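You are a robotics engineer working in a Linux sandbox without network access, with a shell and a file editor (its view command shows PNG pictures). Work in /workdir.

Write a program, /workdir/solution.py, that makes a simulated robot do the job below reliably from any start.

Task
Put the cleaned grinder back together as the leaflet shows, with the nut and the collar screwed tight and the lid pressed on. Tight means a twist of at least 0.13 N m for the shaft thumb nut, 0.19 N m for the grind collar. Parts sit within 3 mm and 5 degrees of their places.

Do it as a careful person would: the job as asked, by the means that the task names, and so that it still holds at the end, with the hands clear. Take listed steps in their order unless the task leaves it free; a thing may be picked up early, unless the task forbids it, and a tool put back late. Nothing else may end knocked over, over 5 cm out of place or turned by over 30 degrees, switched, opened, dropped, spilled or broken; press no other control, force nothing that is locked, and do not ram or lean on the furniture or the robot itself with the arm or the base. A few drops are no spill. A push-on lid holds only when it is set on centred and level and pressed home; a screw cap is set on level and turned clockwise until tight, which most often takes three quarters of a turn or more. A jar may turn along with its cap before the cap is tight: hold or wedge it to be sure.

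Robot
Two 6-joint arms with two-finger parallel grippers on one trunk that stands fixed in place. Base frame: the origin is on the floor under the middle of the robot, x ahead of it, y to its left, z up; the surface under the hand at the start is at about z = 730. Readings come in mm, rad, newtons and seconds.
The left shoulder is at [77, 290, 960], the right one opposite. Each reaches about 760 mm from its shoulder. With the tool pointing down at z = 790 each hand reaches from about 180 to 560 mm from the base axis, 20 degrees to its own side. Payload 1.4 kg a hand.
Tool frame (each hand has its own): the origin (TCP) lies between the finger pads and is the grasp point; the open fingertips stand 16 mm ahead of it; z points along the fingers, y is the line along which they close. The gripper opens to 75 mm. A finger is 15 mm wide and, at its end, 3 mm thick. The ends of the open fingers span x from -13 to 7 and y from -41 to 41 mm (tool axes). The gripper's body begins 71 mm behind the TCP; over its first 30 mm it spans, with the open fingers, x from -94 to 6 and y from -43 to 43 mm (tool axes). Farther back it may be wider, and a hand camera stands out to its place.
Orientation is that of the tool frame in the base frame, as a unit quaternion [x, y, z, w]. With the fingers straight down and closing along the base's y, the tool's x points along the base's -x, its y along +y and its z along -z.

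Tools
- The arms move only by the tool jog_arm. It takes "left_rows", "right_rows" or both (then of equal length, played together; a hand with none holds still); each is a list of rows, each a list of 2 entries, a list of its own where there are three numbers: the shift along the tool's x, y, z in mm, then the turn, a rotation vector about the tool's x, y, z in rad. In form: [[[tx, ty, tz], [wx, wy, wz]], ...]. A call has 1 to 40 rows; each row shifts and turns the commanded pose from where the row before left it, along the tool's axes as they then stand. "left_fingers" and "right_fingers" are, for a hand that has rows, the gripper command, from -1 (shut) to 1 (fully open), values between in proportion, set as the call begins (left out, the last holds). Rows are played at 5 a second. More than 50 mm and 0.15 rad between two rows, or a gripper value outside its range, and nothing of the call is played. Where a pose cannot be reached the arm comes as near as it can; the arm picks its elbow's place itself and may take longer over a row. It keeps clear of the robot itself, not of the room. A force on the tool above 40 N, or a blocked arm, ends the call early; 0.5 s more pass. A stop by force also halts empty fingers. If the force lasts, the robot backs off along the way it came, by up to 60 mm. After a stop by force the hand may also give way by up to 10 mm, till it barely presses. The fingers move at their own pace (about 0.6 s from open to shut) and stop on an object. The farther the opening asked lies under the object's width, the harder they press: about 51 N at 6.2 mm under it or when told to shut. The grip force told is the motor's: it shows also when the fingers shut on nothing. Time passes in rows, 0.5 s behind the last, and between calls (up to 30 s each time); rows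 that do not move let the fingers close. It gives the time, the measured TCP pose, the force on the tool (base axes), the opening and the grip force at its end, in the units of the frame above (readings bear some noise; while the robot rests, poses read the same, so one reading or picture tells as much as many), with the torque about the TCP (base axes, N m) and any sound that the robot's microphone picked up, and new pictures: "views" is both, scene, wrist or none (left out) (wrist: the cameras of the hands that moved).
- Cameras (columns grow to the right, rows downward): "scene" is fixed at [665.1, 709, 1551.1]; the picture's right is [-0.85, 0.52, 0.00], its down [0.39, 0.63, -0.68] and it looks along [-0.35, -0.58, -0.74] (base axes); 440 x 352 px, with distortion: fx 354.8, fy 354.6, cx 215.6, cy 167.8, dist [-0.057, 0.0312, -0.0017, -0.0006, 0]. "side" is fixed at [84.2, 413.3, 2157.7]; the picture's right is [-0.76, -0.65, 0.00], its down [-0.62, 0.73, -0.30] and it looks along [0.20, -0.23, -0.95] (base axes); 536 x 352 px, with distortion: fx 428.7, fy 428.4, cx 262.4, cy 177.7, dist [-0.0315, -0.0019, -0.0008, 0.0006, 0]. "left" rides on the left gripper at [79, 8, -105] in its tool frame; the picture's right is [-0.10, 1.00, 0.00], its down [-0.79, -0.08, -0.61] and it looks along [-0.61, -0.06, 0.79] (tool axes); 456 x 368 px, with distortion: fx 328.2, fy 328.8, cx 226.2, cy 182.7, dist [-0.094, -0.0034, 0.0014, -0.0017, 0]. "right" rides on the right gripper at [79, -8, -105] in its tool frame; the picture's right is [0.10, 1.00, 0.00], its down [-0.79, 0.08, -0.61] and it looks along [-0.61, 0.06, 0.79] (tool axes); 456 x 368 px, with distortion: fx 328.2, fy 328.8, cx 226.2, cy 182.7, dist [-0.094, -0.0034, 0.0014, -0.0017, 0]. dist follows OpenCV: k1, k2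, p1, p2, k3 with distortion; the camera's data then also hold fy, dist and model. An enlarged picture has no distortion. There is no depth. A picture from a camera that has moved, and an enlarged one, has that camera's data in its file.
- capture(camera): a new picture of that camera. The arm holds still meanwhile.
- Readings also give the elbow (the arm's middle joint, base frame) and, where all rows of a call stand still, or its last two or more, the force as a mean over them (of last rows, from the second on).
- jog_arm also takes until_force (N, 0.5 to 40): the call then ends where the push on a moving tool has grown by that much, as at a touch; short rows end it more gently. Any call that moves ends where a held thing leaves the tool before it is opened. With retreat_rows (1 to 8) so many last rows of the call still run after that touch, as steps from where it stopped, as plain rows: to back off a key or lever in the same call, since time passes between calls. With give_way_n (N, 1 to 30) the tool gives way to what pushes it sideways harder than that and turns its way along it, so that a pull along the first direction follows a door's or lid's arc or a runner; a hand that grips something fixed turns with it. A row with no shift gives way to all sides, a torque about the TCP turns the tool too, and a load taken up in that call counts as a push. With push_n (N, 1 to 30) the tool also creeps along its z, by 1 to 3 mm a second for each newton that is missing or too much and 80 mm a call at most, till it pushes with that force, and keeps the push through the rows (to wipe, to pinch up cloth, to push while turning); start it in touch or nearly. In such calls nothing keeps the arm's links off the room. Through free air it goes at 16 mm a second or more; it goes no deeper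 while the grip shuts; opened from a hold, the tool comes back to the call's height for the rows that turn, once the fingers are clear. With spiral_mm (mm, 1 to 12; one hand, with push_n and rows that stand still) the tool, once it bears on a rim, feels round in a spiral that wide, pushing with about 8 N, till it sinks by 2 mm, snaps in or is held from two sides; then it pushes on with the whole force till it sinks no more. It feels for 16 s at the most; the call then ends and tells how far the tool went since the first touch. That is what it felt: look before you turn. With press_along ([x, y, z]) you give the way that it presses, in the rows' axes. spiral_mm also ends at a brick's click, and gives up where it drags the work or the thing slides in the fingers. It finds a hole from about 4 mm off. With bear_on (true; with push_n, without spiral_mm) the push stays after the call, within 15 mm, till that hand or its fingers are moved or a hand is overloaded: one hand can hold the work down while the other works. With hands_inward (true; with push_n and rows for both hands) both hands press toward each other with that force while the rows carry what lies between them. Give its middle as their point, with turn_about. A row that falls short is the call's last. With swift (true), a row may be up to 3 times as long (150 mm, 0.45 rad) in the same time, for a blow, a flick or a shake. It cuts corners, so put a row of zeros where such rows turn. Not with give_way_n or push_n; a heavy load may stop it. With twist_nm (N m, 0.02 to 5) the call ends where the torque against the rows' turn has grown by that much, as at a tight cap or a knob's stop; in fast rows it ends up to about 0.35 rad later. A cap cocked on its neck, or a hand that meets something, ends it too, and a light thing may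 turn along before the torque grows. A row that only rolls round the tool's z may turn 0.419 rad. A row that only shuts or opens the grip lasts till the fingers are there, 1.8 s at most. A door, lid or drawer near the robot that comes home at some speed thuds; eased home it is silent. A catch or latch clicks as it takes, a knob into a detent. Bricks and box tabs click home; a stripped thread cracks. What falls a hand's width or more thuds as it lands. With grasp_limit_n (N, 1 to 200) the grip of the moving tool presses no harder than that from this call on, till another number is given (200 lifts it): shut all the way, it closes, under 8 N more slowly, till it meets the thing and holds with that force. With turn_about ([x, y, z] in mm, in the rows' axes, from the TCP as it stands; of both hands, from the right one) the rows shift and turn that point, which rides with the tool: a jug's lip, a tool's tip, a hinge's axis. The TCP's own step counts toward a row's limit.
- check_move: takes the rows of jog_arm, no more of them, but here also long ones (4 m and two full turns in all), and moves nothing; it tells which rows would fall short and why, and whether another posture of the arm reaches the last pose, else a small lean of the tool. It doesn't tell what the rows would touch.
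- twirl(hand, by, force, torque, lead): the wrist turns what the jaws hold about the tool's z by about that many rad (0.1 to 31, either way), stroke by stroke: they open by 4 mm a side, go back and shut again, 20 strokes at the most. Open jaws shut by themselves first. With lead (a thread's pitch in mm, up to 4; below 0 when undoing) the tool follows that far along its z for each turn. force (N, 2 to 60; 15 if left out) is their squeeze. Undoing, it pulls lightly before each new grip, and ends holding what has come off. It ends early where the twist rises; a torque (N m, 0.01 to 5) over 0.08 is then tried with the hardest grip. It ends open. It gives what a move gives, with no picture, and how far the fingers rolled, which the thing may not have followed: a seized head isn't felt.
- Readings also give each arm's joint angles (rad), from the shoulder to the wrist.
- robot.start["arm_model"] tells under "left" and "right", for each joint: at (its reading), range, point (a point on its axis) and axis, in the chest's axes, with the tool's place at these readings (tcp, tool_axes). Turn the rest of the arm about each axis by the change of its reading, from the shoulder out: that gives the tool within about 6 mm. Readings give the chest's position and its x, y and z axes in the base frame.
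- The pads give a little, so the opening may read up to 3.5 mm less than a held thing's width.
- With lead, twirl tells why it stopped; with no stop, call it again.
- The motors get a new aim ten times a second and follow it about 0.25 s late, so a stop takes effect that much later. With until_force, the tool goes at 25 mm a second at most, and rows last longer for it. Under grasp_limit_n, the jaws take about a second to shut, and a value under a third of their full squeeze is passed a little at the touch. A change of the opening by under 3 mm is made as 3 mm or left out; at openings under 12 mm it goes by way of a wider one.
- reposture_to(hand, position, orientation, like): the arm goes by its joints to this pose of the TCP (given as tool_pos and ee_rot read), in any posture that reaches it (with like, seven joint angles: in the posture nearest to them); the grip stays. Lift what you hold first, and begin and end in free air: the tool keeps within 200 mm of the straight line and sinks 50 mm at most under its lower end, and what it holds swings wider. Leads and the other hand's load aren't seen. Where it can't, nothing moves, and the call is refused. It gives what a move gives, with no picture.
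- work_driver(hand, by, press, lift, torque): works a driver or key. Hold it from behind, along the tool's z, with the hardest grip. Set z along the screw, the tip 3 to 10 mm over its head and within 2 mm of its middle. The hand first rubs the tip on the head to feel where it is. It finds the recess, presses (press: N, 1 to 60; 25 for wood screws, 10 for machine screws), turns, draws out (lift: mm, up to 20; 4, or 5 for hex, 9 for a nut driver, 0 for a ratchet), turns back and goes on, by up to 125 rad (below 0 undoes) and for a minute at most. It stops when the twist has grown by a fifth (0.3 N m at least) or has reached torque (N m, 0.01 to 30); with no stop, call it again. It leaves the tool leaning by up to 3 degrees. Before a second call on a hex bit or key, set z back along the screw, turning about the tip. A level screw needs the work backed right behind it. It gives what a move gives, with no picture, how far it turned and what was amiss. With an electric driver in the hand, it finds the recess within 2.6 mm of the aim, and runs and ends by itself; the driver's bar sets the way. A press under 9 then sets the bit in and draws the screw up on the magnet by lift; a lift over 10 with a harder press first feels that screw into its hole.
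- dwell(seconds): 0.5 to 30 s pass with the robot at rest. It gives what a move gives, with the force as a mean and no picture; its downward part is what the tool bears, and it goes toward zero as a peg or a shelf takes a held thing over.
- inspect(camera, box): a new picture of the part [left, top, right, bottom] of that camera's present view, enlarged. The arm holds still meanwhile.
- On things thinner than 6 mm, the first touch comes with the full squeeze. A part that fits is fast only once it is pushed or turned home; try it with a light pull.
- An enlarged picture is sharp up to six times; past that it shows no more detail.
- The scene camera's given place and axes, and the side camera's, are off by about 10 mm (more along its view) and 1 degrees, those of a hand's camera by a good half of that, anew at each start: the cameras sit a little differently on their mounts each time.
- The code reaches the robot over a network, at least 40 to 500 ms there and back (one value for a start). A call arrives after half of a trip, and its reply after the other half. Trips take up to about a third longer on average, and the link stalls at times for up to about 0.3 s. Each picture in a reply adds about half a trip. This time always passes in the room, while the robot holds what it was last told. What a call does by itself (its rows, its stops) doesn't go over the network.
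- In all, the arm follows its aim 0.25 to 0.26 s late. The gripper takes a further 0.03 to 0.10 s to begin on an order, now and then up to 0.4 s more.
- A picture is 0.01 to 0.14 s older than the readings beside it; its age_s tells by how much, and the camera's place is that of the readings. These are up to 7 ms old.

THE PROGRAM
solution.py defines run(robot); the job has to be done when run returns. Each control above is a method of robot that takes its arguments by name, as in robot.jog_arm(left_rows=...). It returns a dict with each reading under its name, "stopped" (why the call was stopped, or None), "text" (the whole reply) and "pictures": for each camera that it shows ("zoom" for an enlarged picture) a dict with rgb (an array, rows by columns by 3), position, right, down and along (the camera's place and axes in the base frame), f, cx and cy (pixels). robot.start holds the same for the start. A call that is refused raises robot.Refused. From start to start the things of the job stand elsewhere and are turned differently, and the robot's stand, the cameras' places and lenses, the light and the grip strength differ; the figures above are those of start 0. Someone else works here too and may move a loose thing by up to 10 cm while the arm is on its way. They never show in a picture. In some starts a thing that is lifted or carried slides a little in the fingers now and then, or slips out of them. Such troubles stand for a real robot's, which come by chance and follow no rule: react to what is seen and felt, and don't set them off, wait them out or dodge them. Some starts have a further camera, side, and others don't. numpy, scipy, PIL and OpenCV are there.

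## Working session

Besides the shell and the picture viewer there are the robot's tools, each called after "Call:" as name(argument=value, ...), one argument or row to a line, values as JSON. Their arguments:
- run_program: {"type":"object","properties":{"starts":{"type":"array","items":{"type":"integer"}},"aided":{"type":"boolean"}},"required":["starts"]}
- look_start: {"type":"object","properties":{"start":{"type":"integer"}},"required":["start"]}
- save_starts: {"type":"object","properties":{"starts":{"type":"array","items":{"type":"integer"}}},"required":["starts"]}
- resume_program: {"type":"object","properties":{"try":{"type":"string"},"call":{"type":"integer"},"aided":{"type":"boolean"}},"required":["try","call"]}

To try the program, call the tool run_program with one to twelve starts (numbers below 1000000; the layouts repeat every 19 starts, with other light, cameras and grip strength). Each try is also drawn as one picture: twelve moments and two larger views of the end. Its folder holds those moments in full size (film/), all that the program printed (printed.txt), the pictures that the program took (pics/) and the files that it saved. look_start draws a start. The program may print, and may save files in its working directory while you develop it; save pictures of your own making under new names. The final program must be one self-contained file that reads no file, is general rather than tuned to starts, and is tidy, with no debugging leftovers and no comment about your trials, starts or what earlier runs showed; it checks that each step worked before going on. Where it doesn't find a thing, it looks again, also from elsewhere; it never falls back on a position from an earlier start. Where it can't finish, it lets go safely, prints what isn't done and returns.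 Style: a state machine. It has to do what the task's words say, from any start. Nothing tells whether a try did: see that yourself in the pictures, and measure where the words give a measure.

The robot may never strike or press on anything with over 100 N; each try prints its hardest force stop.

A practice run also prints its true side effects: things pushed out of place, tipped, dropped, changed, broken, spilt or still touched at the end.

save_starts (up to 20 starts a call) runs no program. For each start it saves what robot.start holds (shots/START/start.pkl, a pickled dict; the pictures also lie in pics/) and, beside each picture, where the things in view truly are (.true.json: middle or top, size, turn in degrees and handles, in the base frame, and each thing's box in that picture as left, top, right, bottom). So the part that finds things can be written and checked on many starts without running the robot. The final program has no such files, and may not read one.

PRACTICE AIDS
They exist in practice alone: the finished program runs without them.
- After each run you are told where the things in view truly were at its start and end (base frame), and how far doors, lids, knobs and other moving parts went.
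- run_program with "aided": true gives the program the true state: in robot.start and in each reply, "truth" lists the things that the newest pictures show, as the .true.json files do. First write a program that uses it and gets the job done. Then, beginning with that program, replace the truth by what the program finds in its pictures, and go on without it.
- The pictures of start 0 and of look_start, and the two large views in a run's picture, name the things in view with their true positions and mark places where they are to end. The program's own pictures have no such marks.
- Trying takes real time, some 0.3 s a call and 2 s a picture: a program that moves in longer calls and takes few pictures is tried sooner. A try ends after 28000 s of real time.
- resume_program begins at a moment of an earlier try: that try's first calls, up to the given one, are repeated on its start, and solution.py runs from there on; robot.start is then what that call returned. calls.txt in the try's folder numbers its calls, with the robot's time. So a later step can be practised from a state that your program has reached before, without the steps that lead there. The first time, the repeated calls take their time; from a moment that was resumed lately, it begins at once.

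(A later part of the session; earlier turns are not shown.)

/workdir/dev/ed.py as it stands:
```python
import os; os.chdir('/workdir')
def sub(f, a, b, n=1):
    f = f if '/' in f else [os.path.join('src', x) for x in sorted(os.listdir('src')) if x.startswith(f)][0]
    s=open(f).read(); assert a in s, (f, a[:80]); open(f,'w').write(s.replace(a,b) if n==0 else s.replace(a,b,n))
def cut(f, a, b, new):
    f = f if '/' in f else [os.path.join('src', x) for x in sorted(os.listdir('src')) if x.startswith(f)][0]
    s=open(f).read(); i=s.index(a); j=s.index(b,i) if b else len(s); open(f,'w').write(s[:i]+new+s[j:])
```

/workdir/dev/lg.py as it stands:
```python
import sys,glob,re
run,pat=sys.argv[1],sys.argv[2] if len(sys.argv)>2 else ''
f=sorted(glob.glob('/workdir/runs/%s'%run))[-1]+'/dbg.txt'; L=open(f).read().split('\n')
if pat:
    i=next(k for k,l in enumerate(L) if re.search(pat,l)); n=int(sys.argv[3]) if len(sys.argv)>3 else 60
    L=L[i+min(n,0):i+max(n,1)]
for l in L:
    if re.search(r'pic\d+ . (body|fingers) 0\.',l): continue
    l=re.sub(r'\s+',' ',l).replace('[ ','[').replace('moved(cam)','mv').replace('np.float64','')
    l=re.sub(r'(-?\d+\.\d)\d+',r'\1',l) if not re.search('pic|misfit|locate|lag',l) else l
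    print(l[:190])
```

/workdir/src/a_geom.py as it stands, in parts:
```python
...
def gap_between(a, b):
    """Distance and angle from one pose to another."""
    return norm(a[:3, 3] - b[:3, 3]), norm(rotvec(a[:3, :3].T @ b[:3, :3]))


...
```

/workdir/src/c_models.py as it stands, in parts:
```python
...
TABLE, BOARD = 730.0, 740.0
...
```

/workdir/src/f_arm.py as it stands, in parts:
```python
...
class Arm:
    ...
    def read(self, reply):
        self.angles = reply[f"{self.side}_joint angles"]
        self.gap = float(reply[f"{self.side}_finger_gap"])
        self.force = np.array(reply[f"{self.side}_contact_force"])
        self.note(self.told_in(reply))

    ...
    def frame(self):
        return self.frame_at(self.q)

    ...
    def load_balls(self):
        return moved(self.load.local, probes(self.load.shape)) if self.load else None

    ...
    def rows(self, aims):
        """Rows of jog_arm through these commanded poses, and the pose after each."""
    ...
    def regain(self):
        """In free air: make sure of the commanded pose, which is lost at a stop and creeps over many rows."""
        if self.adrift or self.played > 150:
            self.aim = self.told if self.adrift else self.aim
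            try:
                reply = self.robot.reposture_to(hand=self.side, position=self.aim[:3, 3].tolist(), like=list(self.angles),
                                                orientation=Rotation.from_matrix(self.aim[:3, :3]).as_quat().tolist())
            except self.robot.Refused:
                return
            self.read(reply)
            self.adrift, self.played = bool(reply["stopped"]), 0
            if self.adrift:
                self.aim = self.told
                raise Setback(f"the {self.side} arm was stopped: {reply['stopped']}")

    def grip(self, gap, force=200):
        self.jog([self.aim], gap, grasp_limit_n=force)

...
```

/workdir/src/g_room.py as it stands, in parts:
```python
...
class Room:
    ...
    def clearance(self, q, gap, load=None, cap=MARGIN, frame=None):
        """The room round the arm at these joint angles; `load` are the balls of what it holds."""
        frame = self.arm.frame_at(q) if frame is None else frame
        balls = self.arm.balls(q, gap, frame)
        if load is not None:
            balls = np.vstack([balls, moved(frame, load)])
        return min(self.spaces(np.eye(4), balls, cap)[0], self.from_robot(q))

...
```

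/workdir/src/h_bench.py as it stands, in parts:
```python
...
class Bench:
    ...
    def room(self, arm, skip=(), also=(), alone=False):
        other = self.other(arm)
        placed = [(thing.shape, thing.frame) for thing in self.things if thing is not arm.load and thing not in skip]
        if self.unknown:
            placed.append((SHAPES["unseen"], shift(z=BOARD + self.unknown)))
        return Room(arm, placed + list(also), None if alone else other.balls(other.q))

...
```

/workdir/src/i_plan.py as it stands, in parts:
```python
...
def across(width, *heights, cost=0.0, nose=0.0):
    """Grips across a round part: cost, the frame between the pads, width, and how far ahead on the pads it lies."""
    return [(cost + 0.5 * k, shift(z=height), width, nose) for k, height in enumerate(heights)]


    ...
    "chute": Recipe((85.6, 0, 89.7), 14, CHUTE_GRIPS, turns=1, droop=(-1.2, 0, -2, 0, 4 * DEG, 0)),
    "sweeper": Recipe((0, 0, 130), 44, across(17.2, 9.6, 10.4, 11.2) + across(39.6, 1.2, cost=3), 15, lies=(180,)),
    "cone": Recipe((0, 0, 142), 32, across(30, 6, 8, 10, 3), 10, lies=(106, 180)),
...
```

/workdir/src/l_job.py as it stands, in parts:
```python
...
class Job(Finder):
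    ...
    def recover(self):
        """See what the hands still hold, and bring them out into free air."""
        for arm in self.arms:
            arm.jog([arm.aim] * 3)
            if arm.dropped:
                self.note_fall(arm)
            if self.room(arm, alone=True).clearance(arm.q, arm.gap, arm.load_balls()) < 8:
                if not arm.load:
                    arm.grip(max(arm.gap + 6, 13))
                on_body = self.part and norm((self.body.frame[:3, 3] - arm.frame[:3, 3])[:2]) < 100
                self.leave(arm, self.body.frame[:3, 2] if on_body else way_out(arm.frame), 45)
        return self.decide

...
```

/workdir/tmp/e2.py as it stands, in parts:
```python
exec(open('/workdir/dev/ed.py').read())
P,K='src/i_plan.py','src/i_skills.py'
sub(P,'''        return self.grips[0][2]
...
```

```bash
cd /workdir && export OMP_NUM_THREADS=1 OPENBLAS_NUM_THREADS=1 && python - <<'E'
exec(open('/workdir/dev/ed.py').read())
sub('f_','''which is lost at a stop and creeps over many rows."""
''','''which is lost at a stop and creeps over many rows."""
        self.adrift = self.adrift or gap_between(self.told, self.aim)[0] > 8
''')
sub('l_','''            if self.room(arm, alone=True).clearance(arm.q, arm.gap, arm.load_balls()) < 8:
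                if not arm.load:
                    arm.grip(max(arm.gap + 6, 13))
''','''            if not arm.load:
                arm.grip(max(arm.gap + 6, 13))
            if arm.frame[2, 3] < BOARD + 70 or self.room(arm, alone=True).clearance(arm.q, arm.gap, arm.load_balls()) < 8:
''')
sub('src/i_plan.py','''across(39.6, 1.2, cost=3), 15, lies=(180,)),''','''across(39.6, 1.2, cost=3), 15, lies=()),''')
E
python dev/lg.py 051_start39 '== fetch chute' 70 | grep -v "^ grip\|File\|~~\|\^^\|objection" | cut -c1-170; python dev/lg.py 051_start51 '^! hopper' -30 | grep -v "File\|~~\|\^^\|objection" | cut -c1-170
```

```text
== fetch chute [c109 t218 r567]
 plan_grasp 0.1s None
 stages {(0.4, 0.0, 0.9): 0.0, (1, 0, 0): 15.0, (0, 1, 0): 30.0, (0, -1, 0): 0.0, (0, 0, -1): 15.0} 2.6s
 plan_grasp 0.1s None
== draw_out chute [c109 t218 r577]
 plan_grasp 0.6s ('left', 6.4, 55.5, 69.5, 'pitch 48/53', 'pad [-13.5 -1.5 24.3]')
 pic15 l chute 0.69/370 mv [1. -0.4 0.2] err [0.7 0.3 -0.1] tilt 22.7/23
 plan_grasp 0.2s ('left', 6.5, 55.5, 69.5, 'pitch 48/53', 'pad [-13.5 -1.5 24.3]')
 settle miss [0.2 -0.8 1.2] bias [0. 0.3 -1.7]
 settle miss [-0.0 -0.9 -1.8] bias [0. 0.3 -1.7]
! chute: no room to draw the chute away [c124 t251 r602]
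 arm.slide(self.plan_tug(arm))
 t = time.process_time(); r = f(self, *a, **k)
 raise Setback(f"no room to draw the {arm.load.kind} away")

SETBACK 1 call 124
Setback: no room to draw the chute away.
== recover chute [c124 t251 r602]
== lay_aside chute [c127 t256 r606]
 stages {(0.4, 0.0, 0.9): 0.0, (1, 0, 0): 15.0, (0, 1, 0): 30.0, (0, -1, 0): 0.0, (0, 0, -1): 15.0} 0.5s
 pic16 l chute FAIL mv [0. 0. 0.] err [-7.8 -2.6 -1.6] tilt 23.2/6
 pic17 l chute 0.64/338 mv [-3.3 4.9 8. ] err [-0.6 1.1 1.2] tilt 6.6/6
 pic18 l chute 0.63/333 mv [-0. -0. -0.3] err [1.6 -0.5 1.3] tilt 23.3/23
 glide miss [1.7 -2.3 1.8] bias [0. 0. 0.]
 advance miss [1.8 -1.3 -2.2]
 set_down at [378.0 44.0 757.1] up [0.3 0. 0.9] 43.5s
== fetch chute [c137 t309 r738]
 plan_grasp 0.2s ('right', 3.1, 21.5, 35.5, 'pitch 43/20', 'pad [-14. 0. 33.]')
 pic19 r chute 0.79/268 mv [-2.6 0.4 -4.1] err [-1.8 2.2 0.9] tilt 20.7/23
 plan_grasp 0.0s ('right', 2.6, 21.5, 35.5, 'pitch 41/20', 'pad [-14. 0. 33.]')
 pic20 r chute 0.67/330 mv [0.1 0.4 -0.9] err [-2.4 2.6 1.3] tilt 20.7/23
 plan_grasp 0.0s ('right', 2.6, 21.5, 35.5, 'pitch 41/20', 'pad [-14. 0. 33.]')
 settle miss [0.5 -0.2 0.2] bias [0.1 -1.0 -1.4]
 pic21 r chute 0.66/347 mv [-0.2 -0.1 -0.2] err [-2.6 2.6 1.2] tilt 20.4/23
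 settle miss [-0.6 -1.5 -1.2] bias [-0.1 -1.4 -2.2]
== seat chute [c153 t334 r754]
 pic22 r chute 0.79/249 mv [-0.4 0. 0.7] err [3.5 3.5 3.2] tilt 2.3/2
 pic23 l chute 0.62/356 mv [1.2 -1.9 1.3] err [3.6 2.5 1.9] tilt 1.8/2
 glide miss [1.2 1.0 2.4] bias [0.9 0.8 1.9]
 pic24 l chute 0.68/327 mv [0.9 -0.4 0.1] err [3.1 1.8 1.4] tilt 1.2/1
 pic25 r chute 0.84/94 mv [-0.1 0. -0.1] err [2.7 2.3 1.4] tilt 1.4/1
 offset [-1.3 -0.2 14.0] tilt 1.0
 advance miss [0.5 0.3 -3.9]
 offset [-1.0 -0.4 14.2] tilt 0.7
 wiggle miss [1.1 2.4 -0.2]
 offset [-1.3 -2.5 13.3] tilt 0.5
 wiggle miss [0.9 0.1 6.8]
 offset [-1.6 -0.9 5.1] tilt 1.2
 advance miss [1.2 -0.3 -2.0]
 offset [-2.1 -0.5 0.6] tilt 1.4
 pic155 r collar 0.76/575 mv [-0.3 -0.1 0.1] err [5.8 -5.3 1. ] tilt 0.1/0
 pic155 r guard 0.68/387 mv [2.1 2.2 -0.2] err [6.1 -4.9 1. ] tilt 0.1/0
 confirm True
 offset [0.2 0.1 0.1] tilt 0.1
 misfit 0.11 true [([0.6, 0.3, 167.8], 0)]
The guard is in its place.
== choose None [c801 t1417 r2627]
CHECKPOINT 13 call 801
== fetch hopper [c801 t1417 r2627]
 plan_grasp 0.0s ('right', 0.7, 57.0, 71.0, 'pitch 20/20', 'pad [-0. -0. 26.]')
 pic156 r hopper 0.62/596 mv [-1.6 -0.1 -0.4] err [5.7 -5.7 1. ] tilt 0.1/0
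 plan_grasp 0.0s ('right', 0.8, 57.0, 71.0, 'pitch 20/20', 'pad [0. 0. 26.]')
 pic157 r hopper 0.62/596 mv [-0.4 0.2 -0.3] err [5.6 -5.8 1. ] tilt 0.1/0
 plan_grasp 0.0s ('right', 0.8, 57.0, 71.0, 'pitch 20/20', 'pad [0. 0. 26.]')
 grip (np.int64(71),) -> 71.0 read-aim [-0.3 0.0 1.6]
 grip (np.int64(71),) -> 71.0 read-aim [0.0 0.0 1.1]
 settle miss [-0.3 -0.1 -0.2] bias [0.1 -0.1 -0.8]
 grip (np.int64(62),) -> 62.0 read-aim [1.5 2.4 6.7 ]
 grip (np.int64(62),) -> 62.0 read-aim [2.7 4.0 8.9]
 grip (np.int64(62),) -> 62.0 read-aim [3.8 5.1 10.1]
 grip (np.int64(62),) -> 62.0 read-aim [4.6 7.2 9.8]
 settle miss [-1.8 -3.3 -4.8 ] bias [-3.6 -5. -5. ]
 grip (0, 200) -> 56.9 read-aim [4.6 6.9 9.8]
== seat hopper [c827 t1447 r2646]
 [829 jog_arm] stopped in row 5 (right hand): the held thing left the tool; the commanded pose is now the measured one STOP:stopped in row 5 (right hand): the held thing 
! hopper: the right arm was stopped: stopped in row 5 (right hand): the held thing left the tool; th [c829 t1449 r2648]
```

```bash
cd /workdir; ls; ls src dev bak; wc -l src/*.py; cat dev/build.sh; ls -d runs/* 2>/dev/null | tail -5
```

```text
__pycache__
bak
dbg.txt
dev
pics
runs
shots
solution.py
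src
start0
tmp
truth_all.txt
bak:
src_0520
src_0800
src_1000
src_1005
src_1130
src_1300
src_1600
src_1730
src_2040
src_2155
src_2340

dev:
base0.py
build.sh
crop.py
dbg.py
e_asm.py
e_body.py
e_common.py
e_creep.py
e_find.py
e_fric.py
e_glide.py
e_job.py
e_nut.py
e_self.py
e_sink.py
e_survey.py
ed.py
kin0.py
lg.py
lint.py
load.py
m_body.py
m_body2.py
m_body3.py
m_body4.py
m_cal.py
m_cal2.py
m_cal3.py
m_cal4.py
m_chute.py
m_fing.py
m_fing2.py
m_fing3.py
m_fing4.py
m_k.py
m_one.py
m_parts.py
m_self.py
m_self2.py
m_sp.py
m_tri.py
meas.py
mont.py
o_board.py
o_cover.py
o_feas.py
o_find.py
o_spring.py
off.py
ol.py
pans.py
plotlay.py
sheet.py
short.py
showlog.py
sim.py
sv.py
t.py
truth.py
wrap0.py
x.py
x0.py
x_lidboard.py
x_lidbody.py
x_pull.py

src:
a_geom.py
b_shape.py
c_models.py
d_vision.py
e_belief.py
f_arm.py
g_room.py
h_bench.py
i_plan.py
i_skills.py
j_fasten.py
k_find.py
l_job.py
   175 src/a_geom.py
   203 src/b_shape.py
   202 src/c_models.py
   245 src/d_vision.py
   130 src/e_belief.py
   302 src/f_arm.py
    91 src/g_room.py
   215 src/h_bench.py
   367 src/i_plan.py
   277 src/i_skills.py
   170 src/j_fasten.py
   401 src/k_find.py
   215 src/l_job.py
  2993 total
#!/bin/bash
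# usage: build.sh [dev files...]  -> solution.py
cd /workdir; cat src/*.py > solution.py
for f in "$@"; do cat dev/$f.py >> solution.py; done
python3 -m py_compile solution.py && wc -l solution.py
runs/051_start40
runs/051_start41
runs/051_start45
runs/051_start46
runs/051_start51
```

```bash
cd /workdir; cat src/i_skills.py
```

```text
# ---------------------------------------------------------------- taking, seating and setting down parts

class Lost(Setback):
    """A thing is not where it was."""

    def __init__(self, thing):
        super().__init__(f"the {thing.kind} is not where it was")
        self.thing = thing


def level_axes(shape, frame):
    """The room's axes at the middle of a shape, in the shape's own frame."""
    return pose(frame[:3, :3].T, (shape.low + shape.high) / 2)


def depth_in(part, hand, way):
    """How far a part stands out over the pads of a hand with this pose, in a direction."""
    return (apply(part.frame, part.shape.points) @ way).max() - apply(hand, PAD) @ way


class Fitter(Planner):
    """The hands' skills."""

    MARKS = ("collar", "hopper", "bellows")

    def look_for(self, arm, part):
        """Look at a part that a hand is about to take.  Tells whether it was found; None if the camera cannot see it."""
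        return self.sight(arm, [part])[0] if self.in_sight(arm, part) else None

    def close_on(self, part, grasp, plan):
        """Shut the fingers on a part, with the grasp planned anew as it is seen better.  Returns that grasp."""
        seen = False
        for look in range(3):
            arm, goal = grasp.arm, part.frame @ grasp.local
            hover = shift(*(self.HOVER * way_out(goal))) @ goal
            distance, angle = gap_between(arm.frame, hover)
            if look and distance < 12 and angle < 0.1:
                break
            self.travel(arm, hover, grasp.opening)
            found = self.look_for(arm, part)
            if found is False and not part.holder:
                part.loosen(1.4 * np.array(leeway_of(part.kind, part.frame)), level_axes(part.shape, part.frame))
                found = self.look_for(arm, part)
            if found is False:
                raise Lost(part)
            seen, grasp = seen or found, plan([arm]) if look < 2 else grasp
            if not grasp:
                raise Setback(f"the {part.kind} cannot be taken as planned")
        goal = part.frame @ grasp.local
        clear = min(depth_in(part, goal, way_out(goal)) + 11, self.HOVER)
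        arm.settle(shift(*(clear * way_out(goal))) @ goal, (max(grasp.opening - 10, 0), grasp.opening), 1.6)
        if (grasp.width < 25 or not seen) and self.look_for(arm, part) is False and not seen:
            raise Lost(part)
        arm.settle(part.frame @ grasp.local, (grasp.opening, grasp.width + 5), 1.0 + 0.02 * grasp.width)
        arm.grip(0, RECIPES[part.kind].force)
        return grasp

    def take(self, part, grasp, onward):
        """Pick a part up from the table or from the grinder."""
        grasp = self.close_on(part, grasp, lambda arms: self.plan_grasp(part, part.frame, arms, onward))
        arm, way, rise = grasp.arm, way_out(part.frame @ grasp.local), 30
        if abs(arm.gap - grasp.width + 1) > min(4, 0.6 * grasp.width):
            raise Setback(f"the fingers missed the {part.kind}") if part.holder else Lost(part)
        if part.holder is self.body:
            way, rise = self.body.frame[:3, 2], RECIPES[part.kind].guide + 8
        self.hold(arm, part, grasp)
        arm.slide(rise * way)

    def tug(self, part):
        """Pinch a part that offers no proper grasp, and draw it to a freer place.  It may turn on the way."""
        pinches = Pinches(part)

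        def plan(arms):
            return self.plan_grasp(part, part.frame, arms, lambda *_: 0, pinches)

        grasp = plan(self.arms)
        if not grasp or self.close_on(part, grasp, plan).arm.gap < 2:
            raise Lost(part)
        arm, rise = grasp.arm, BOARD + 9 - apply(part.frame, sole(part.shape))[:, 2].min()
        arm.load, arm.width = part, arm.gap
        part.hand_over(arm, (2, 2, 1, 0.1, 0.1, 0.2), level_axes(part.shape, part.frame))
        arm.slide(rise * UP + 5 * unit((arm.chain.base - part.middle) * (1, 1, 0)), 4)
        arm.slide(self.plan_tug(arm))
        arm.slide(-8 * UP, 4)
        self.let_go(arm, None, UP, 35, grasp.opening)
        self.lay(part, settled(part.kind, part.frame))

    def hold(self, arm, part, grasp):
        """The fingers have shut on a part: it has come to their middle and lies along the pads."""
        arm.load, arm.width = part, arm.gap
        centre, line = grasp.grip[:3, 3], grasp.grip[:3, 2]
        unsure = angle_between(part.frame[:3, 2], UP) > 0.1 or grasp.width < 8
        part.hand_over(arm, (0.4, 0.4, 0.3, 0.03, 0.03, 0.06) * np.array(3 if unsure else 1), centre)
        closing = np.r_[part.local[1, :3], 0, 0, 0]
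        self.belief.rewrite(part.span, np.eye(len(self.belief.mean))[part.span], 9 * np.outer(closing, closing))
        lines = [line, grasp.grip[:3, 0]] if centre[0] and part.kind == "chute" else [line]
        jacobian = [closing[:3] @ adjoint(shift(*-centre))[:3], *(np.r_[0, 0, 0, np.cross(line, closing[:3])] for line in lines)]
        miss = np.r_[-apply(part.local, centre)[1], -np.dot(lines, closing[:3])]
        self.belief.constrain(jacobian @ part.jacobian_from(arm), miss, [0.2 + 0.6 * unsure] + [0.02] * len(lines))

    def see_held(self, arm, look):
        """Look at a held part; it is sought more widely if it has slid in the fingers."""
        part, local = arm.load, arm.load.local
        pads = inverse(local) @ shift(*PAD)
        for spread in ((2.5, 0.4, 2.5, 0.05, 0.2, 0.05), (4, 0.6, 4, 0.12, 0.35, 0.12), None):
            if look() is not False:
                return
            if spread:
                part.loosen(spread, pads)
        part.put(arm.frame @ local, (1, 0.5, 1, 0.03, 0.05, 0.03), arm, pads)
        raise Setback(f"the {part.kind} is not in the fingers as it was")

    def reconcile(self, part, arms):
        """Seek a held part afresh with both cameras, led by the one that has missed it.  The old pose stands unless both find it."""
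        kept = part.anchor, self.belief.mean.copy(), self.belief.cov.copy()
        part.loosen((3, 0.5, 3, 0.06, 0.22, 0.06), inverse(part.local) @ shift(*PAD))
        if not all(self.sight(arm, [part])[0] for arm in arms):
            part.anchor, self.belief.mean, self.belief.cov = kept

    def post_watcher(self, arm, part, descent):
        """Bring the other hand's camera where it sees a held part come down, from the side.  Returns that arm, or None."""
        watcher, middle = self.other(arm), part.middle
        points = apply(part.frame, probes(part.shape)[::3, :3])
        covers = self.covers(part, ()) + [(hand_shape(round(arm.gap)), shift(*descent) @ arm.frame, 0.8)]

        def merit(eye):
            angle = angle_between(eye - middle, arm.camera.frame[:3, 3] - middle)
            shown = (self.showing(points, eye, part, [arm]) + 2 * (1 - hidden_by(covers, points + descent, eye).mean())) / 3
            return min(1, 1.25 * shown) ** 1.5 * min(1, math.sin(angle) / 0.75)

        local = apply(inverse(watcher.camera.frame), middle)
        if (150 < local[2] < 340 and angle_between(local, (0, -0.2, 1)) < 0.25 and merit(watcher.camera.frame[:3, 3]) > 0.7
                and self.room(watcher).from_robot(watcher.q) > 30):
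            return watcher
        frame = self.viewpoint(watcher, middle, (250, 300, 350), merit, (25, 35, 12, 45), 45)
        return watcher if frame is not None and self.go(watcher, frame, 75) else None

    def compare(self, arm, part):
        """Look at a part and the grinder in one picture.  Returns the part's fit, False or None."""
        marks = [thing for thing in self.things if thing.holder is self.body and thing is not part and thing.kind in self.MARKS]
        things = [self.body, *sorted(marks, key=lambda thing: thing.local[2, 3])[-2:], part]
        seat = RECIPES[part.kind].seat
        seat = apply(self.body.frame, seat if part.kind in ("cup", "chute") else (0, 0, seat[2] - 8 if marks else 135))
        around = seat + 42 * np.array([(1, 0, 0), (-1, 0, 0), (0, 1, 0), (0, -1, 0), (0, 0, -0.4)])
        points = np.vstack([apply(part.frame, part.shape.points), around])
        *known, found = self.sight(arm, things, points, 3)
        if False in known and not any(known):
            slant = angle_between(self.body.frame[:3, 2], UP)
            self.body.loosen((8, 8, 0.3 + 20 * slant, 0.002 + slant / 5, 0.002 + slant / 5, 0.15), (25, 0, 0))
            if not any(self.sight(arm, things[:-1])):
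                raise Lost(self.body)
            found = self.sight(arm, things, points, 3)[-1]
        return found

    def offset(self, part, seat):
        """A part's place relative to a seat, and its tilt."""
        relative = inverse(self.body.frame @ seat) @ part.frame
        return relative[:3, 3], angle_between(relative[:3, 2], UP)

    def insert(self, arm, part):
        """Bring a held part down into its place, or onto its thread.  Returns the seat."""
        recipe, clear = RECIPES[part.kind], RECIPES[part.kind].guide + 3
        way = self.body.frame[:3, 2]

        def goal():
            return self.body.frame @ seat @ inverse(part.local)

        for look in range(3):
            best = self.to_seat(part, False)(arm, inverse(part.local), arm.gap + 1)
            if not best:
                raise Setback(f"the {part.kind} cannot be seated as it is held")
            _, place, drop = best
            seat = place @ shift(*-recipe.gives * unit(apply(inverse(part.local), PAD) * (1, 1, 0)))
            hover = shift(*((clear + arm.RUN_UP) * way)) @ goal()
            distance, angle = gap_between(arm.frame, hover)
            if look and distance < 12 and angle < 0.1:
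                break
            self.travel(arm, hover)
            self.see_held(arm, lambda: self.compare(arm, part))
        watcher = self.post_watcher(arm, part, -arm.RUN_UP * way)
        if watcher and recipe.width < 25 and self.compare(watcher, part) is False:
            self.reconcile(part, (watcher, arm))

        def look():
            fits = [self.compare(camera, part) for camera in (watcher, arm) if camera]
            return any(fits) or (False if False in fits else None)

        def height():
            return self.offset(part, seat)[0][2]

        def astray():
            return norm(self.offset(part, seat)[0][:2])

        for attempt in range(5):
            arm.line_up(goal, way, clear, 0.8, lambda: self.see_held(arm, look))
            for level in sorted({max(recipe.guide - 3.5, drop - 1), max(recipe.guide - 8, drop - 1), drop - 1})[::-1]:
                if height() > level:
                    arm.advance(shift(*(level * way)) @ goal(), 2 if level > recipe.guide - 9 else 4)
                for _ in range(2):
                    if height() > max(level + 1.2, drop + 0.8) and astray() < 5:
                        arm.wiggle(shift(*((height() - 1) * way)) @ goal(), 1.8 + 0.4 * attempt, -1.5 * way)
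                if height() > level + 3 or astray() > 5:
                    break
            part.loosen((0.5, 0.5, 1, 0.04, 0.04, 0.03), apply(inverse(part.local), PAD))
            look()
            if height() < recipe.rest + recipe.drop + 1.5 and astray() < 2.8:
                return place
            arm.slide(max(clear + 4 - height(), 5) * way, 5)
            doubter = watcher and next((camera for camera in (watcher, arm) if self.compare(camera, part) is False), None)
            if doubter:
                self.reconcile(part, (doubter, self.other(doubter)))
            elif attempt:
                part.loosen(np.array([1, 0.2, 1, 0.01, 0.02, 0.01]) * min(2, recipe.guide / 3, norm(part.shape.high) / 20),
                            inverse(part.local) @ shift(*PAD))
        raise Setback(f"the {part.kind} does not go in")

    def let_go(self, arm, holder, way, rise, opening=13):
        """Open the fingers and leave; the part stays with a holder, or in the room."""
        part = arm.load
        arm.follow([arm.q])
        arm.grip(max(arm.gap + 6, opening))
        arm.load = None
        part.hand_over(holder, (1, 1, 1, 0.03, 0.03, 0.05))
        self.leave(arm, way, max(rise, depth_in(part, arm.frame, way) + 22))

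    def set_down(self, part):
        """Lay a held part on a free place of the board; it is let go askew if the hand has no room otherwise."""
        arm, destination = part.holder, self.to_board(part, (0, 6, -6, 12, -12, 30, -30, 50, -50))
        for _ in range(3):
            before = part.local
            way = destination(arm, inverse(before), arm.gap + 1)
            if not way:
                raise Setback(f"no place to set the {part.kind} down")
            frame, goal = way[1:]
            self.travel(arm, shift(z=8 + arm.RUN_UP) @ lowered(part.shape, goal @ before, BOARD) @ inverse(before))
            with contextlib.suppress(Setback):
                self.see_held(arm, lambda: self.sight(arm, [part])[0])
            if gap_between(before, part.local)[1] < 0.1:
                break
        goal = lowered(part.shape, goal @ part.local, BOARD) @ inverse(part.local)
        arm.glide(shift(z=8) @ goal, UP, 0)
        arm.advance(shift(z=-1) @ goal)
        self.let_go(arm, None, UP, 35)
        self.lay(part, shift(*(part.middle - apply(frame, (part.shape.low + part.shape.high) / 2)) * (1, 1, 0)) @ frame)

    def lay(self, part, frame):
        """A part should now lie on the board in about this pose."""
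        part.put(frame, leeway_of(part.kind, frame), None, level_axes(part.shape, frame))

    def confirm(self, part, enough, afresh=False):
        """Look at a part on the grinder till enough cameras have found it.  Tells whether any has; None if none sees it."""
        fits = []
        for moving, arm in itertools.product((afresh, True), self.arms):
            if sum(map(bool, fits)) >= (1 if moving and not afresh else enough):
                break
            if self.face(arm, part) if moving else self.in_sight(arm, part):
                fits.append(self.compare(arm, part))
                if fits[-1] is False and fits.count(False) == 2 and not any(fits):
                    part.loosen((3, 3, 8, 0.2, 0.2, 0.2), level_axes(part.shape, np.eye(4)))
        return any(fits) or (False if False in fits else None)

    def nearest_seat(self, part):
        local = inverse(self.body.frame) @ part.frame
        return min(self.seats(part), key=lambda seat: np.dot(gap_between(seat, local), (1, 20)))

    def misfit(self, part):
        """How far a part on the grinder is from its place, as a share of what is allowed."""
        recipe = RECIPES[part.kind]
        seat = self.nearest_seat(part) @ twist(recipe.droop)
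        place, tilt = self.offset(part, seat)
        turn = gap_between(seat, part.local)[1] if recipe.turns < 24 else tilt
        leeway = 5 * DEG + 1.2 / (part.shape.high - part.shape.low).max()
        if part.kind == "spring":
            return max(norm(place[:2]) / 4.5, place[2] / 3, turn / (2 * leeway))
        return max(norm(place[:2]) / 2.8, -place[2] / 3, (place[2] - recipe.rest) / 2.5, turn / leeway)
```

```bash
cd /workdir; cat src/l_job.py
```

```text
# ---------------------------------------------------------------- the state machine

class Job(Finder):
    """The state machine.  Each state is a method that does one step and returns the next state."""

    PATIENCE = 30
    LID_FORCE = 30.0

    def __init__(self, robot):
        super().__init__(robot)
        self.done, self.direct, self.misplaced, self.troubles = [], False, False, 0

    def run(self):
        state = self.decide
        while state:
            try:
                state = state()
            except Exception as setback:
                state = self.meet(setback, state)

    def meet(self, setback, state):
        """A step did not work out: note what follows from that."""
        print(f"Setback: {setback}.")
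        self.troubles += 3 if state == self.search else 1
        if isinstance(setback, Lost):
            self.lose(setback.thing)
        if state == self.search and self.missing == [self.part]:
            self.recall(self.part)
        if state == self.seat and self.body not in self.missing:
            self.direct = False
        if state == self.fetch:
            self.misplaced = False
        for arm in self.arms:
            if arm.errand is not None:
                arm.spoilt.append(arm.errand)
            arm.errand = None
        return self.recover if self.troubles <= self.PATIENCE else self.give_up

    def decide(self):
        """Choose the next state from how things stand."""
        if self.troubles > self.PATIENCE:
            return self.give_up
        if not self.parts:
            return self.look_over
        if self.missing:
            return self.search
        if not self.part:
            return self.choose
        if self.part.holder in self.arms:
            return self.seat if self.direct else self.lay_aside
        return self.check if self.part.holder is self.body and not self.misplaced else self.fetch

    def look_over(self):
        self.survey()
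        return self.decide

    def search(self):
        self.gather()
        return self.decide

    def choose(self):
        """Go on to the leaflet's next part."""
        left = [part for part in self.parts if part not in self.done]
        if not left:
            return self.finish
        self.part, self.troubles = min(left, key=lambda part: list(RECIPES).index(part.kind)), 0
        for arm in self.arms:
            arm.spoilt = []
        return self.decide

    def plan_fetch(self, part, frame):
        """How to take a part that has this pose: to its seat if a grasp leads there well, else to a better place on the board.

        Gives the cost, the grasp, what follows from it, and whether that is the seat.
        """
        onward = self.families(part, self.to_seat(part))
        grasp = self.plan_grasp(part, frame, self.arms, onward)
        cost = grasp.cost if grasp else np.inf
        if cost > 6:
            aside = self.families(part, self.to_board(part, (0,) if part.kind == "chute" else (0, 11, -11)))
            detour = self.plan_grasp(part, frame, self.arms, aside)
            if detour and detour.cost + 1.5 < cost:
                return detour.cost + 1.5, detour, aside, False
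        return cost, grasp, onward, True

    def fetch(self):
        """Take the part; either end of a plain tube that lies on its side may become its top."""
        part, shape = self.part, self.part.shape
        cost, grasp, onward, self.direct = self.plan_fetch(part, part.frame)
        if RECIPES[part.kind].plain and not part.holder and part.frame[2, 2] < 0.7:
            flipped = part.frame @ shift(z=shape.low[2] + shape.high[2]) @ spin(x=math.pi)
            other = self.plan_fetch(part, flipped)
            if other[0] < cost:
                cost, grasp, onward, self.direct = other
                self.lay(part, flipped)
        if not grasp and part.holder:
            raise Lost(part)
        if not grasp:
            return self.draw_out
        self.take(part, grasp, onward)
        self.misplaced = False
        return self.decide

    def draw_out(self):
        self.troubles, self.direct = self.troubles + 1, False
        self.tug(self.part)
        return self.decide

    def lay_aside(self):
        self.troubles += 1
        self.set_down(self.part)
        return self.decide

    def seat(self):
        part, arm, recipe = self.part, self.part.holder, RECIPES[self.part.kind]
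        seat = self.insert(arm, part)
        height = self.offset(part, seat)[0][2] if recipe.rest else 0
        self.let_go(arm, self.body, self.body.frame[:3, 2], max(35, recipe.guide + 15))
        self.expect(part, seat @ shift(z=height))
        return self.decide

    def expect(self, part, local):
        """A part should now lie on the grinder in about this pose."""
        recipe = RECIPES[part.kind]
        spread = (1, 1, 1.3 if part.kind == "spring" else 3, 0.04, 0.04, 1 if recipe.turns == 24 else 0.05)
        part.put(self.body.frame @ local @ twist(recipe.droop), spread, self.body)

    def check(self):
        """See whether the part sits in its place; a doubt gets a second opinion from other sides."""
        part = self.part
        found = self.confirm(part, 2)
        if found and self.misfit(part) > 1:
            part.loosen((1.5, 1.5, 3, 0.06, 0.06, 0.1), level_axes(part.shape, np.eye(4)))
            found = self.confirm(part, 2, True)
        if found is False:
            raise Lost(part)
        if self.misfit(part) > 1:
            self.misplaced = True
            raise Setback(f"the {part.kind} is not in its place")
        return self.tighten if part.kind in THREADS else self.press_lid if part.kind == "lid" else self.tick

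    def tighten(self):
        self.screw(self.part)
        return self.verify

    def press_lid(self):
        self.press(self.part, self.LID_FORCE)
        return self.verify

    def verify(self):
        """A part that was screwed or pressed on has to be all the way down."""
        part = self.part
        part.loosen((0.5, 0.5, 1.5, 0.02, 0.02, 0.1), level_axes(part.shape, np.eye(4)))
        found, height = self.confirm(part, 2), self.offset(part, self.nearest_seat(part))[0][2]
        if found is False or self.misfit(part) > 1 or part.kind in THREADS and height > 2.5:
            raise Setback(f"the {part.kind} is not all the way down")
        return self.tick

    def tick(self):
        print(f"The {self.part.kind} is in its place.")
        self.done.append(self.part)
        self.part = None
        return self.decide

    def recover(self):
        """See what the hands still hold, and bring them out into free air."""
        for arm in self.arms:
            arm.jog([arm.aim] * 3)
            if arm.dropped:
                self.note_fall(arm)
            if not arm.load:
                arm.grip(max(arm.gap + 6, 13))
            if arm.frame[2, 3] < BOARD + 70 or self.room(arm, alone=True).clearance(arm.q, arm.gap, arm.load_balls()) < 8:
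                on_body = self.part and norm((self.body.frame[:3, 3] - arm.frame[:3, 3])[:2]) < 100
                self.leave(arm, self.body.frame[:3, 2] if on_body else way_out(arm.frame), 45)
        return self.decide

    def note_fall(self, arm):
        """A part has left the fingers: over its seat it may have fallen in."""
        part, arm.load = arm.load, None
        part.hand_over(None, [1] * 6)
        seat = self.nearest_seat(part)
        if norm(self.offset(part, seat)[0][:2]) < 8:
            self.expect(part, seat @ shift(z=RECIPES[part.kind].rest))
        else:
            self.lose(part)

    def recall(self, part):
        """A part that went missing at the grinder and is nowhere on the table may lie on the grinder after all."""
        if norm((part.middle - self.body.frame[:3, 3])[:2]) < 110 and part.middle[2] > BOARD + 40:
            self.missing, self.unknown, self.misplaced = [], 0, False
            self.things.append(part)
            self.expect(part, self.nearest_seat(part) @ shift(z=RECIPES[part.kind].rest))

    def give_up(self):
        """Lay down what is held, get clear, and tell what is left."""
        for arm in self.arms:
                if arm.load:
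                    self.set_down(arm.load)
        left = [part.kind for part in self.parts if part not in self.done] or ["everything"]
        print("Not done: " + ", ".join(sorted(left, key=[*RECIPES, "everything"].index)) + ".")
        return self.finish

    def finish(self):
        for arm in self.arms * 2:
                self.park(arm)
        return None


def run(robot):
    Job(robot).run()
```

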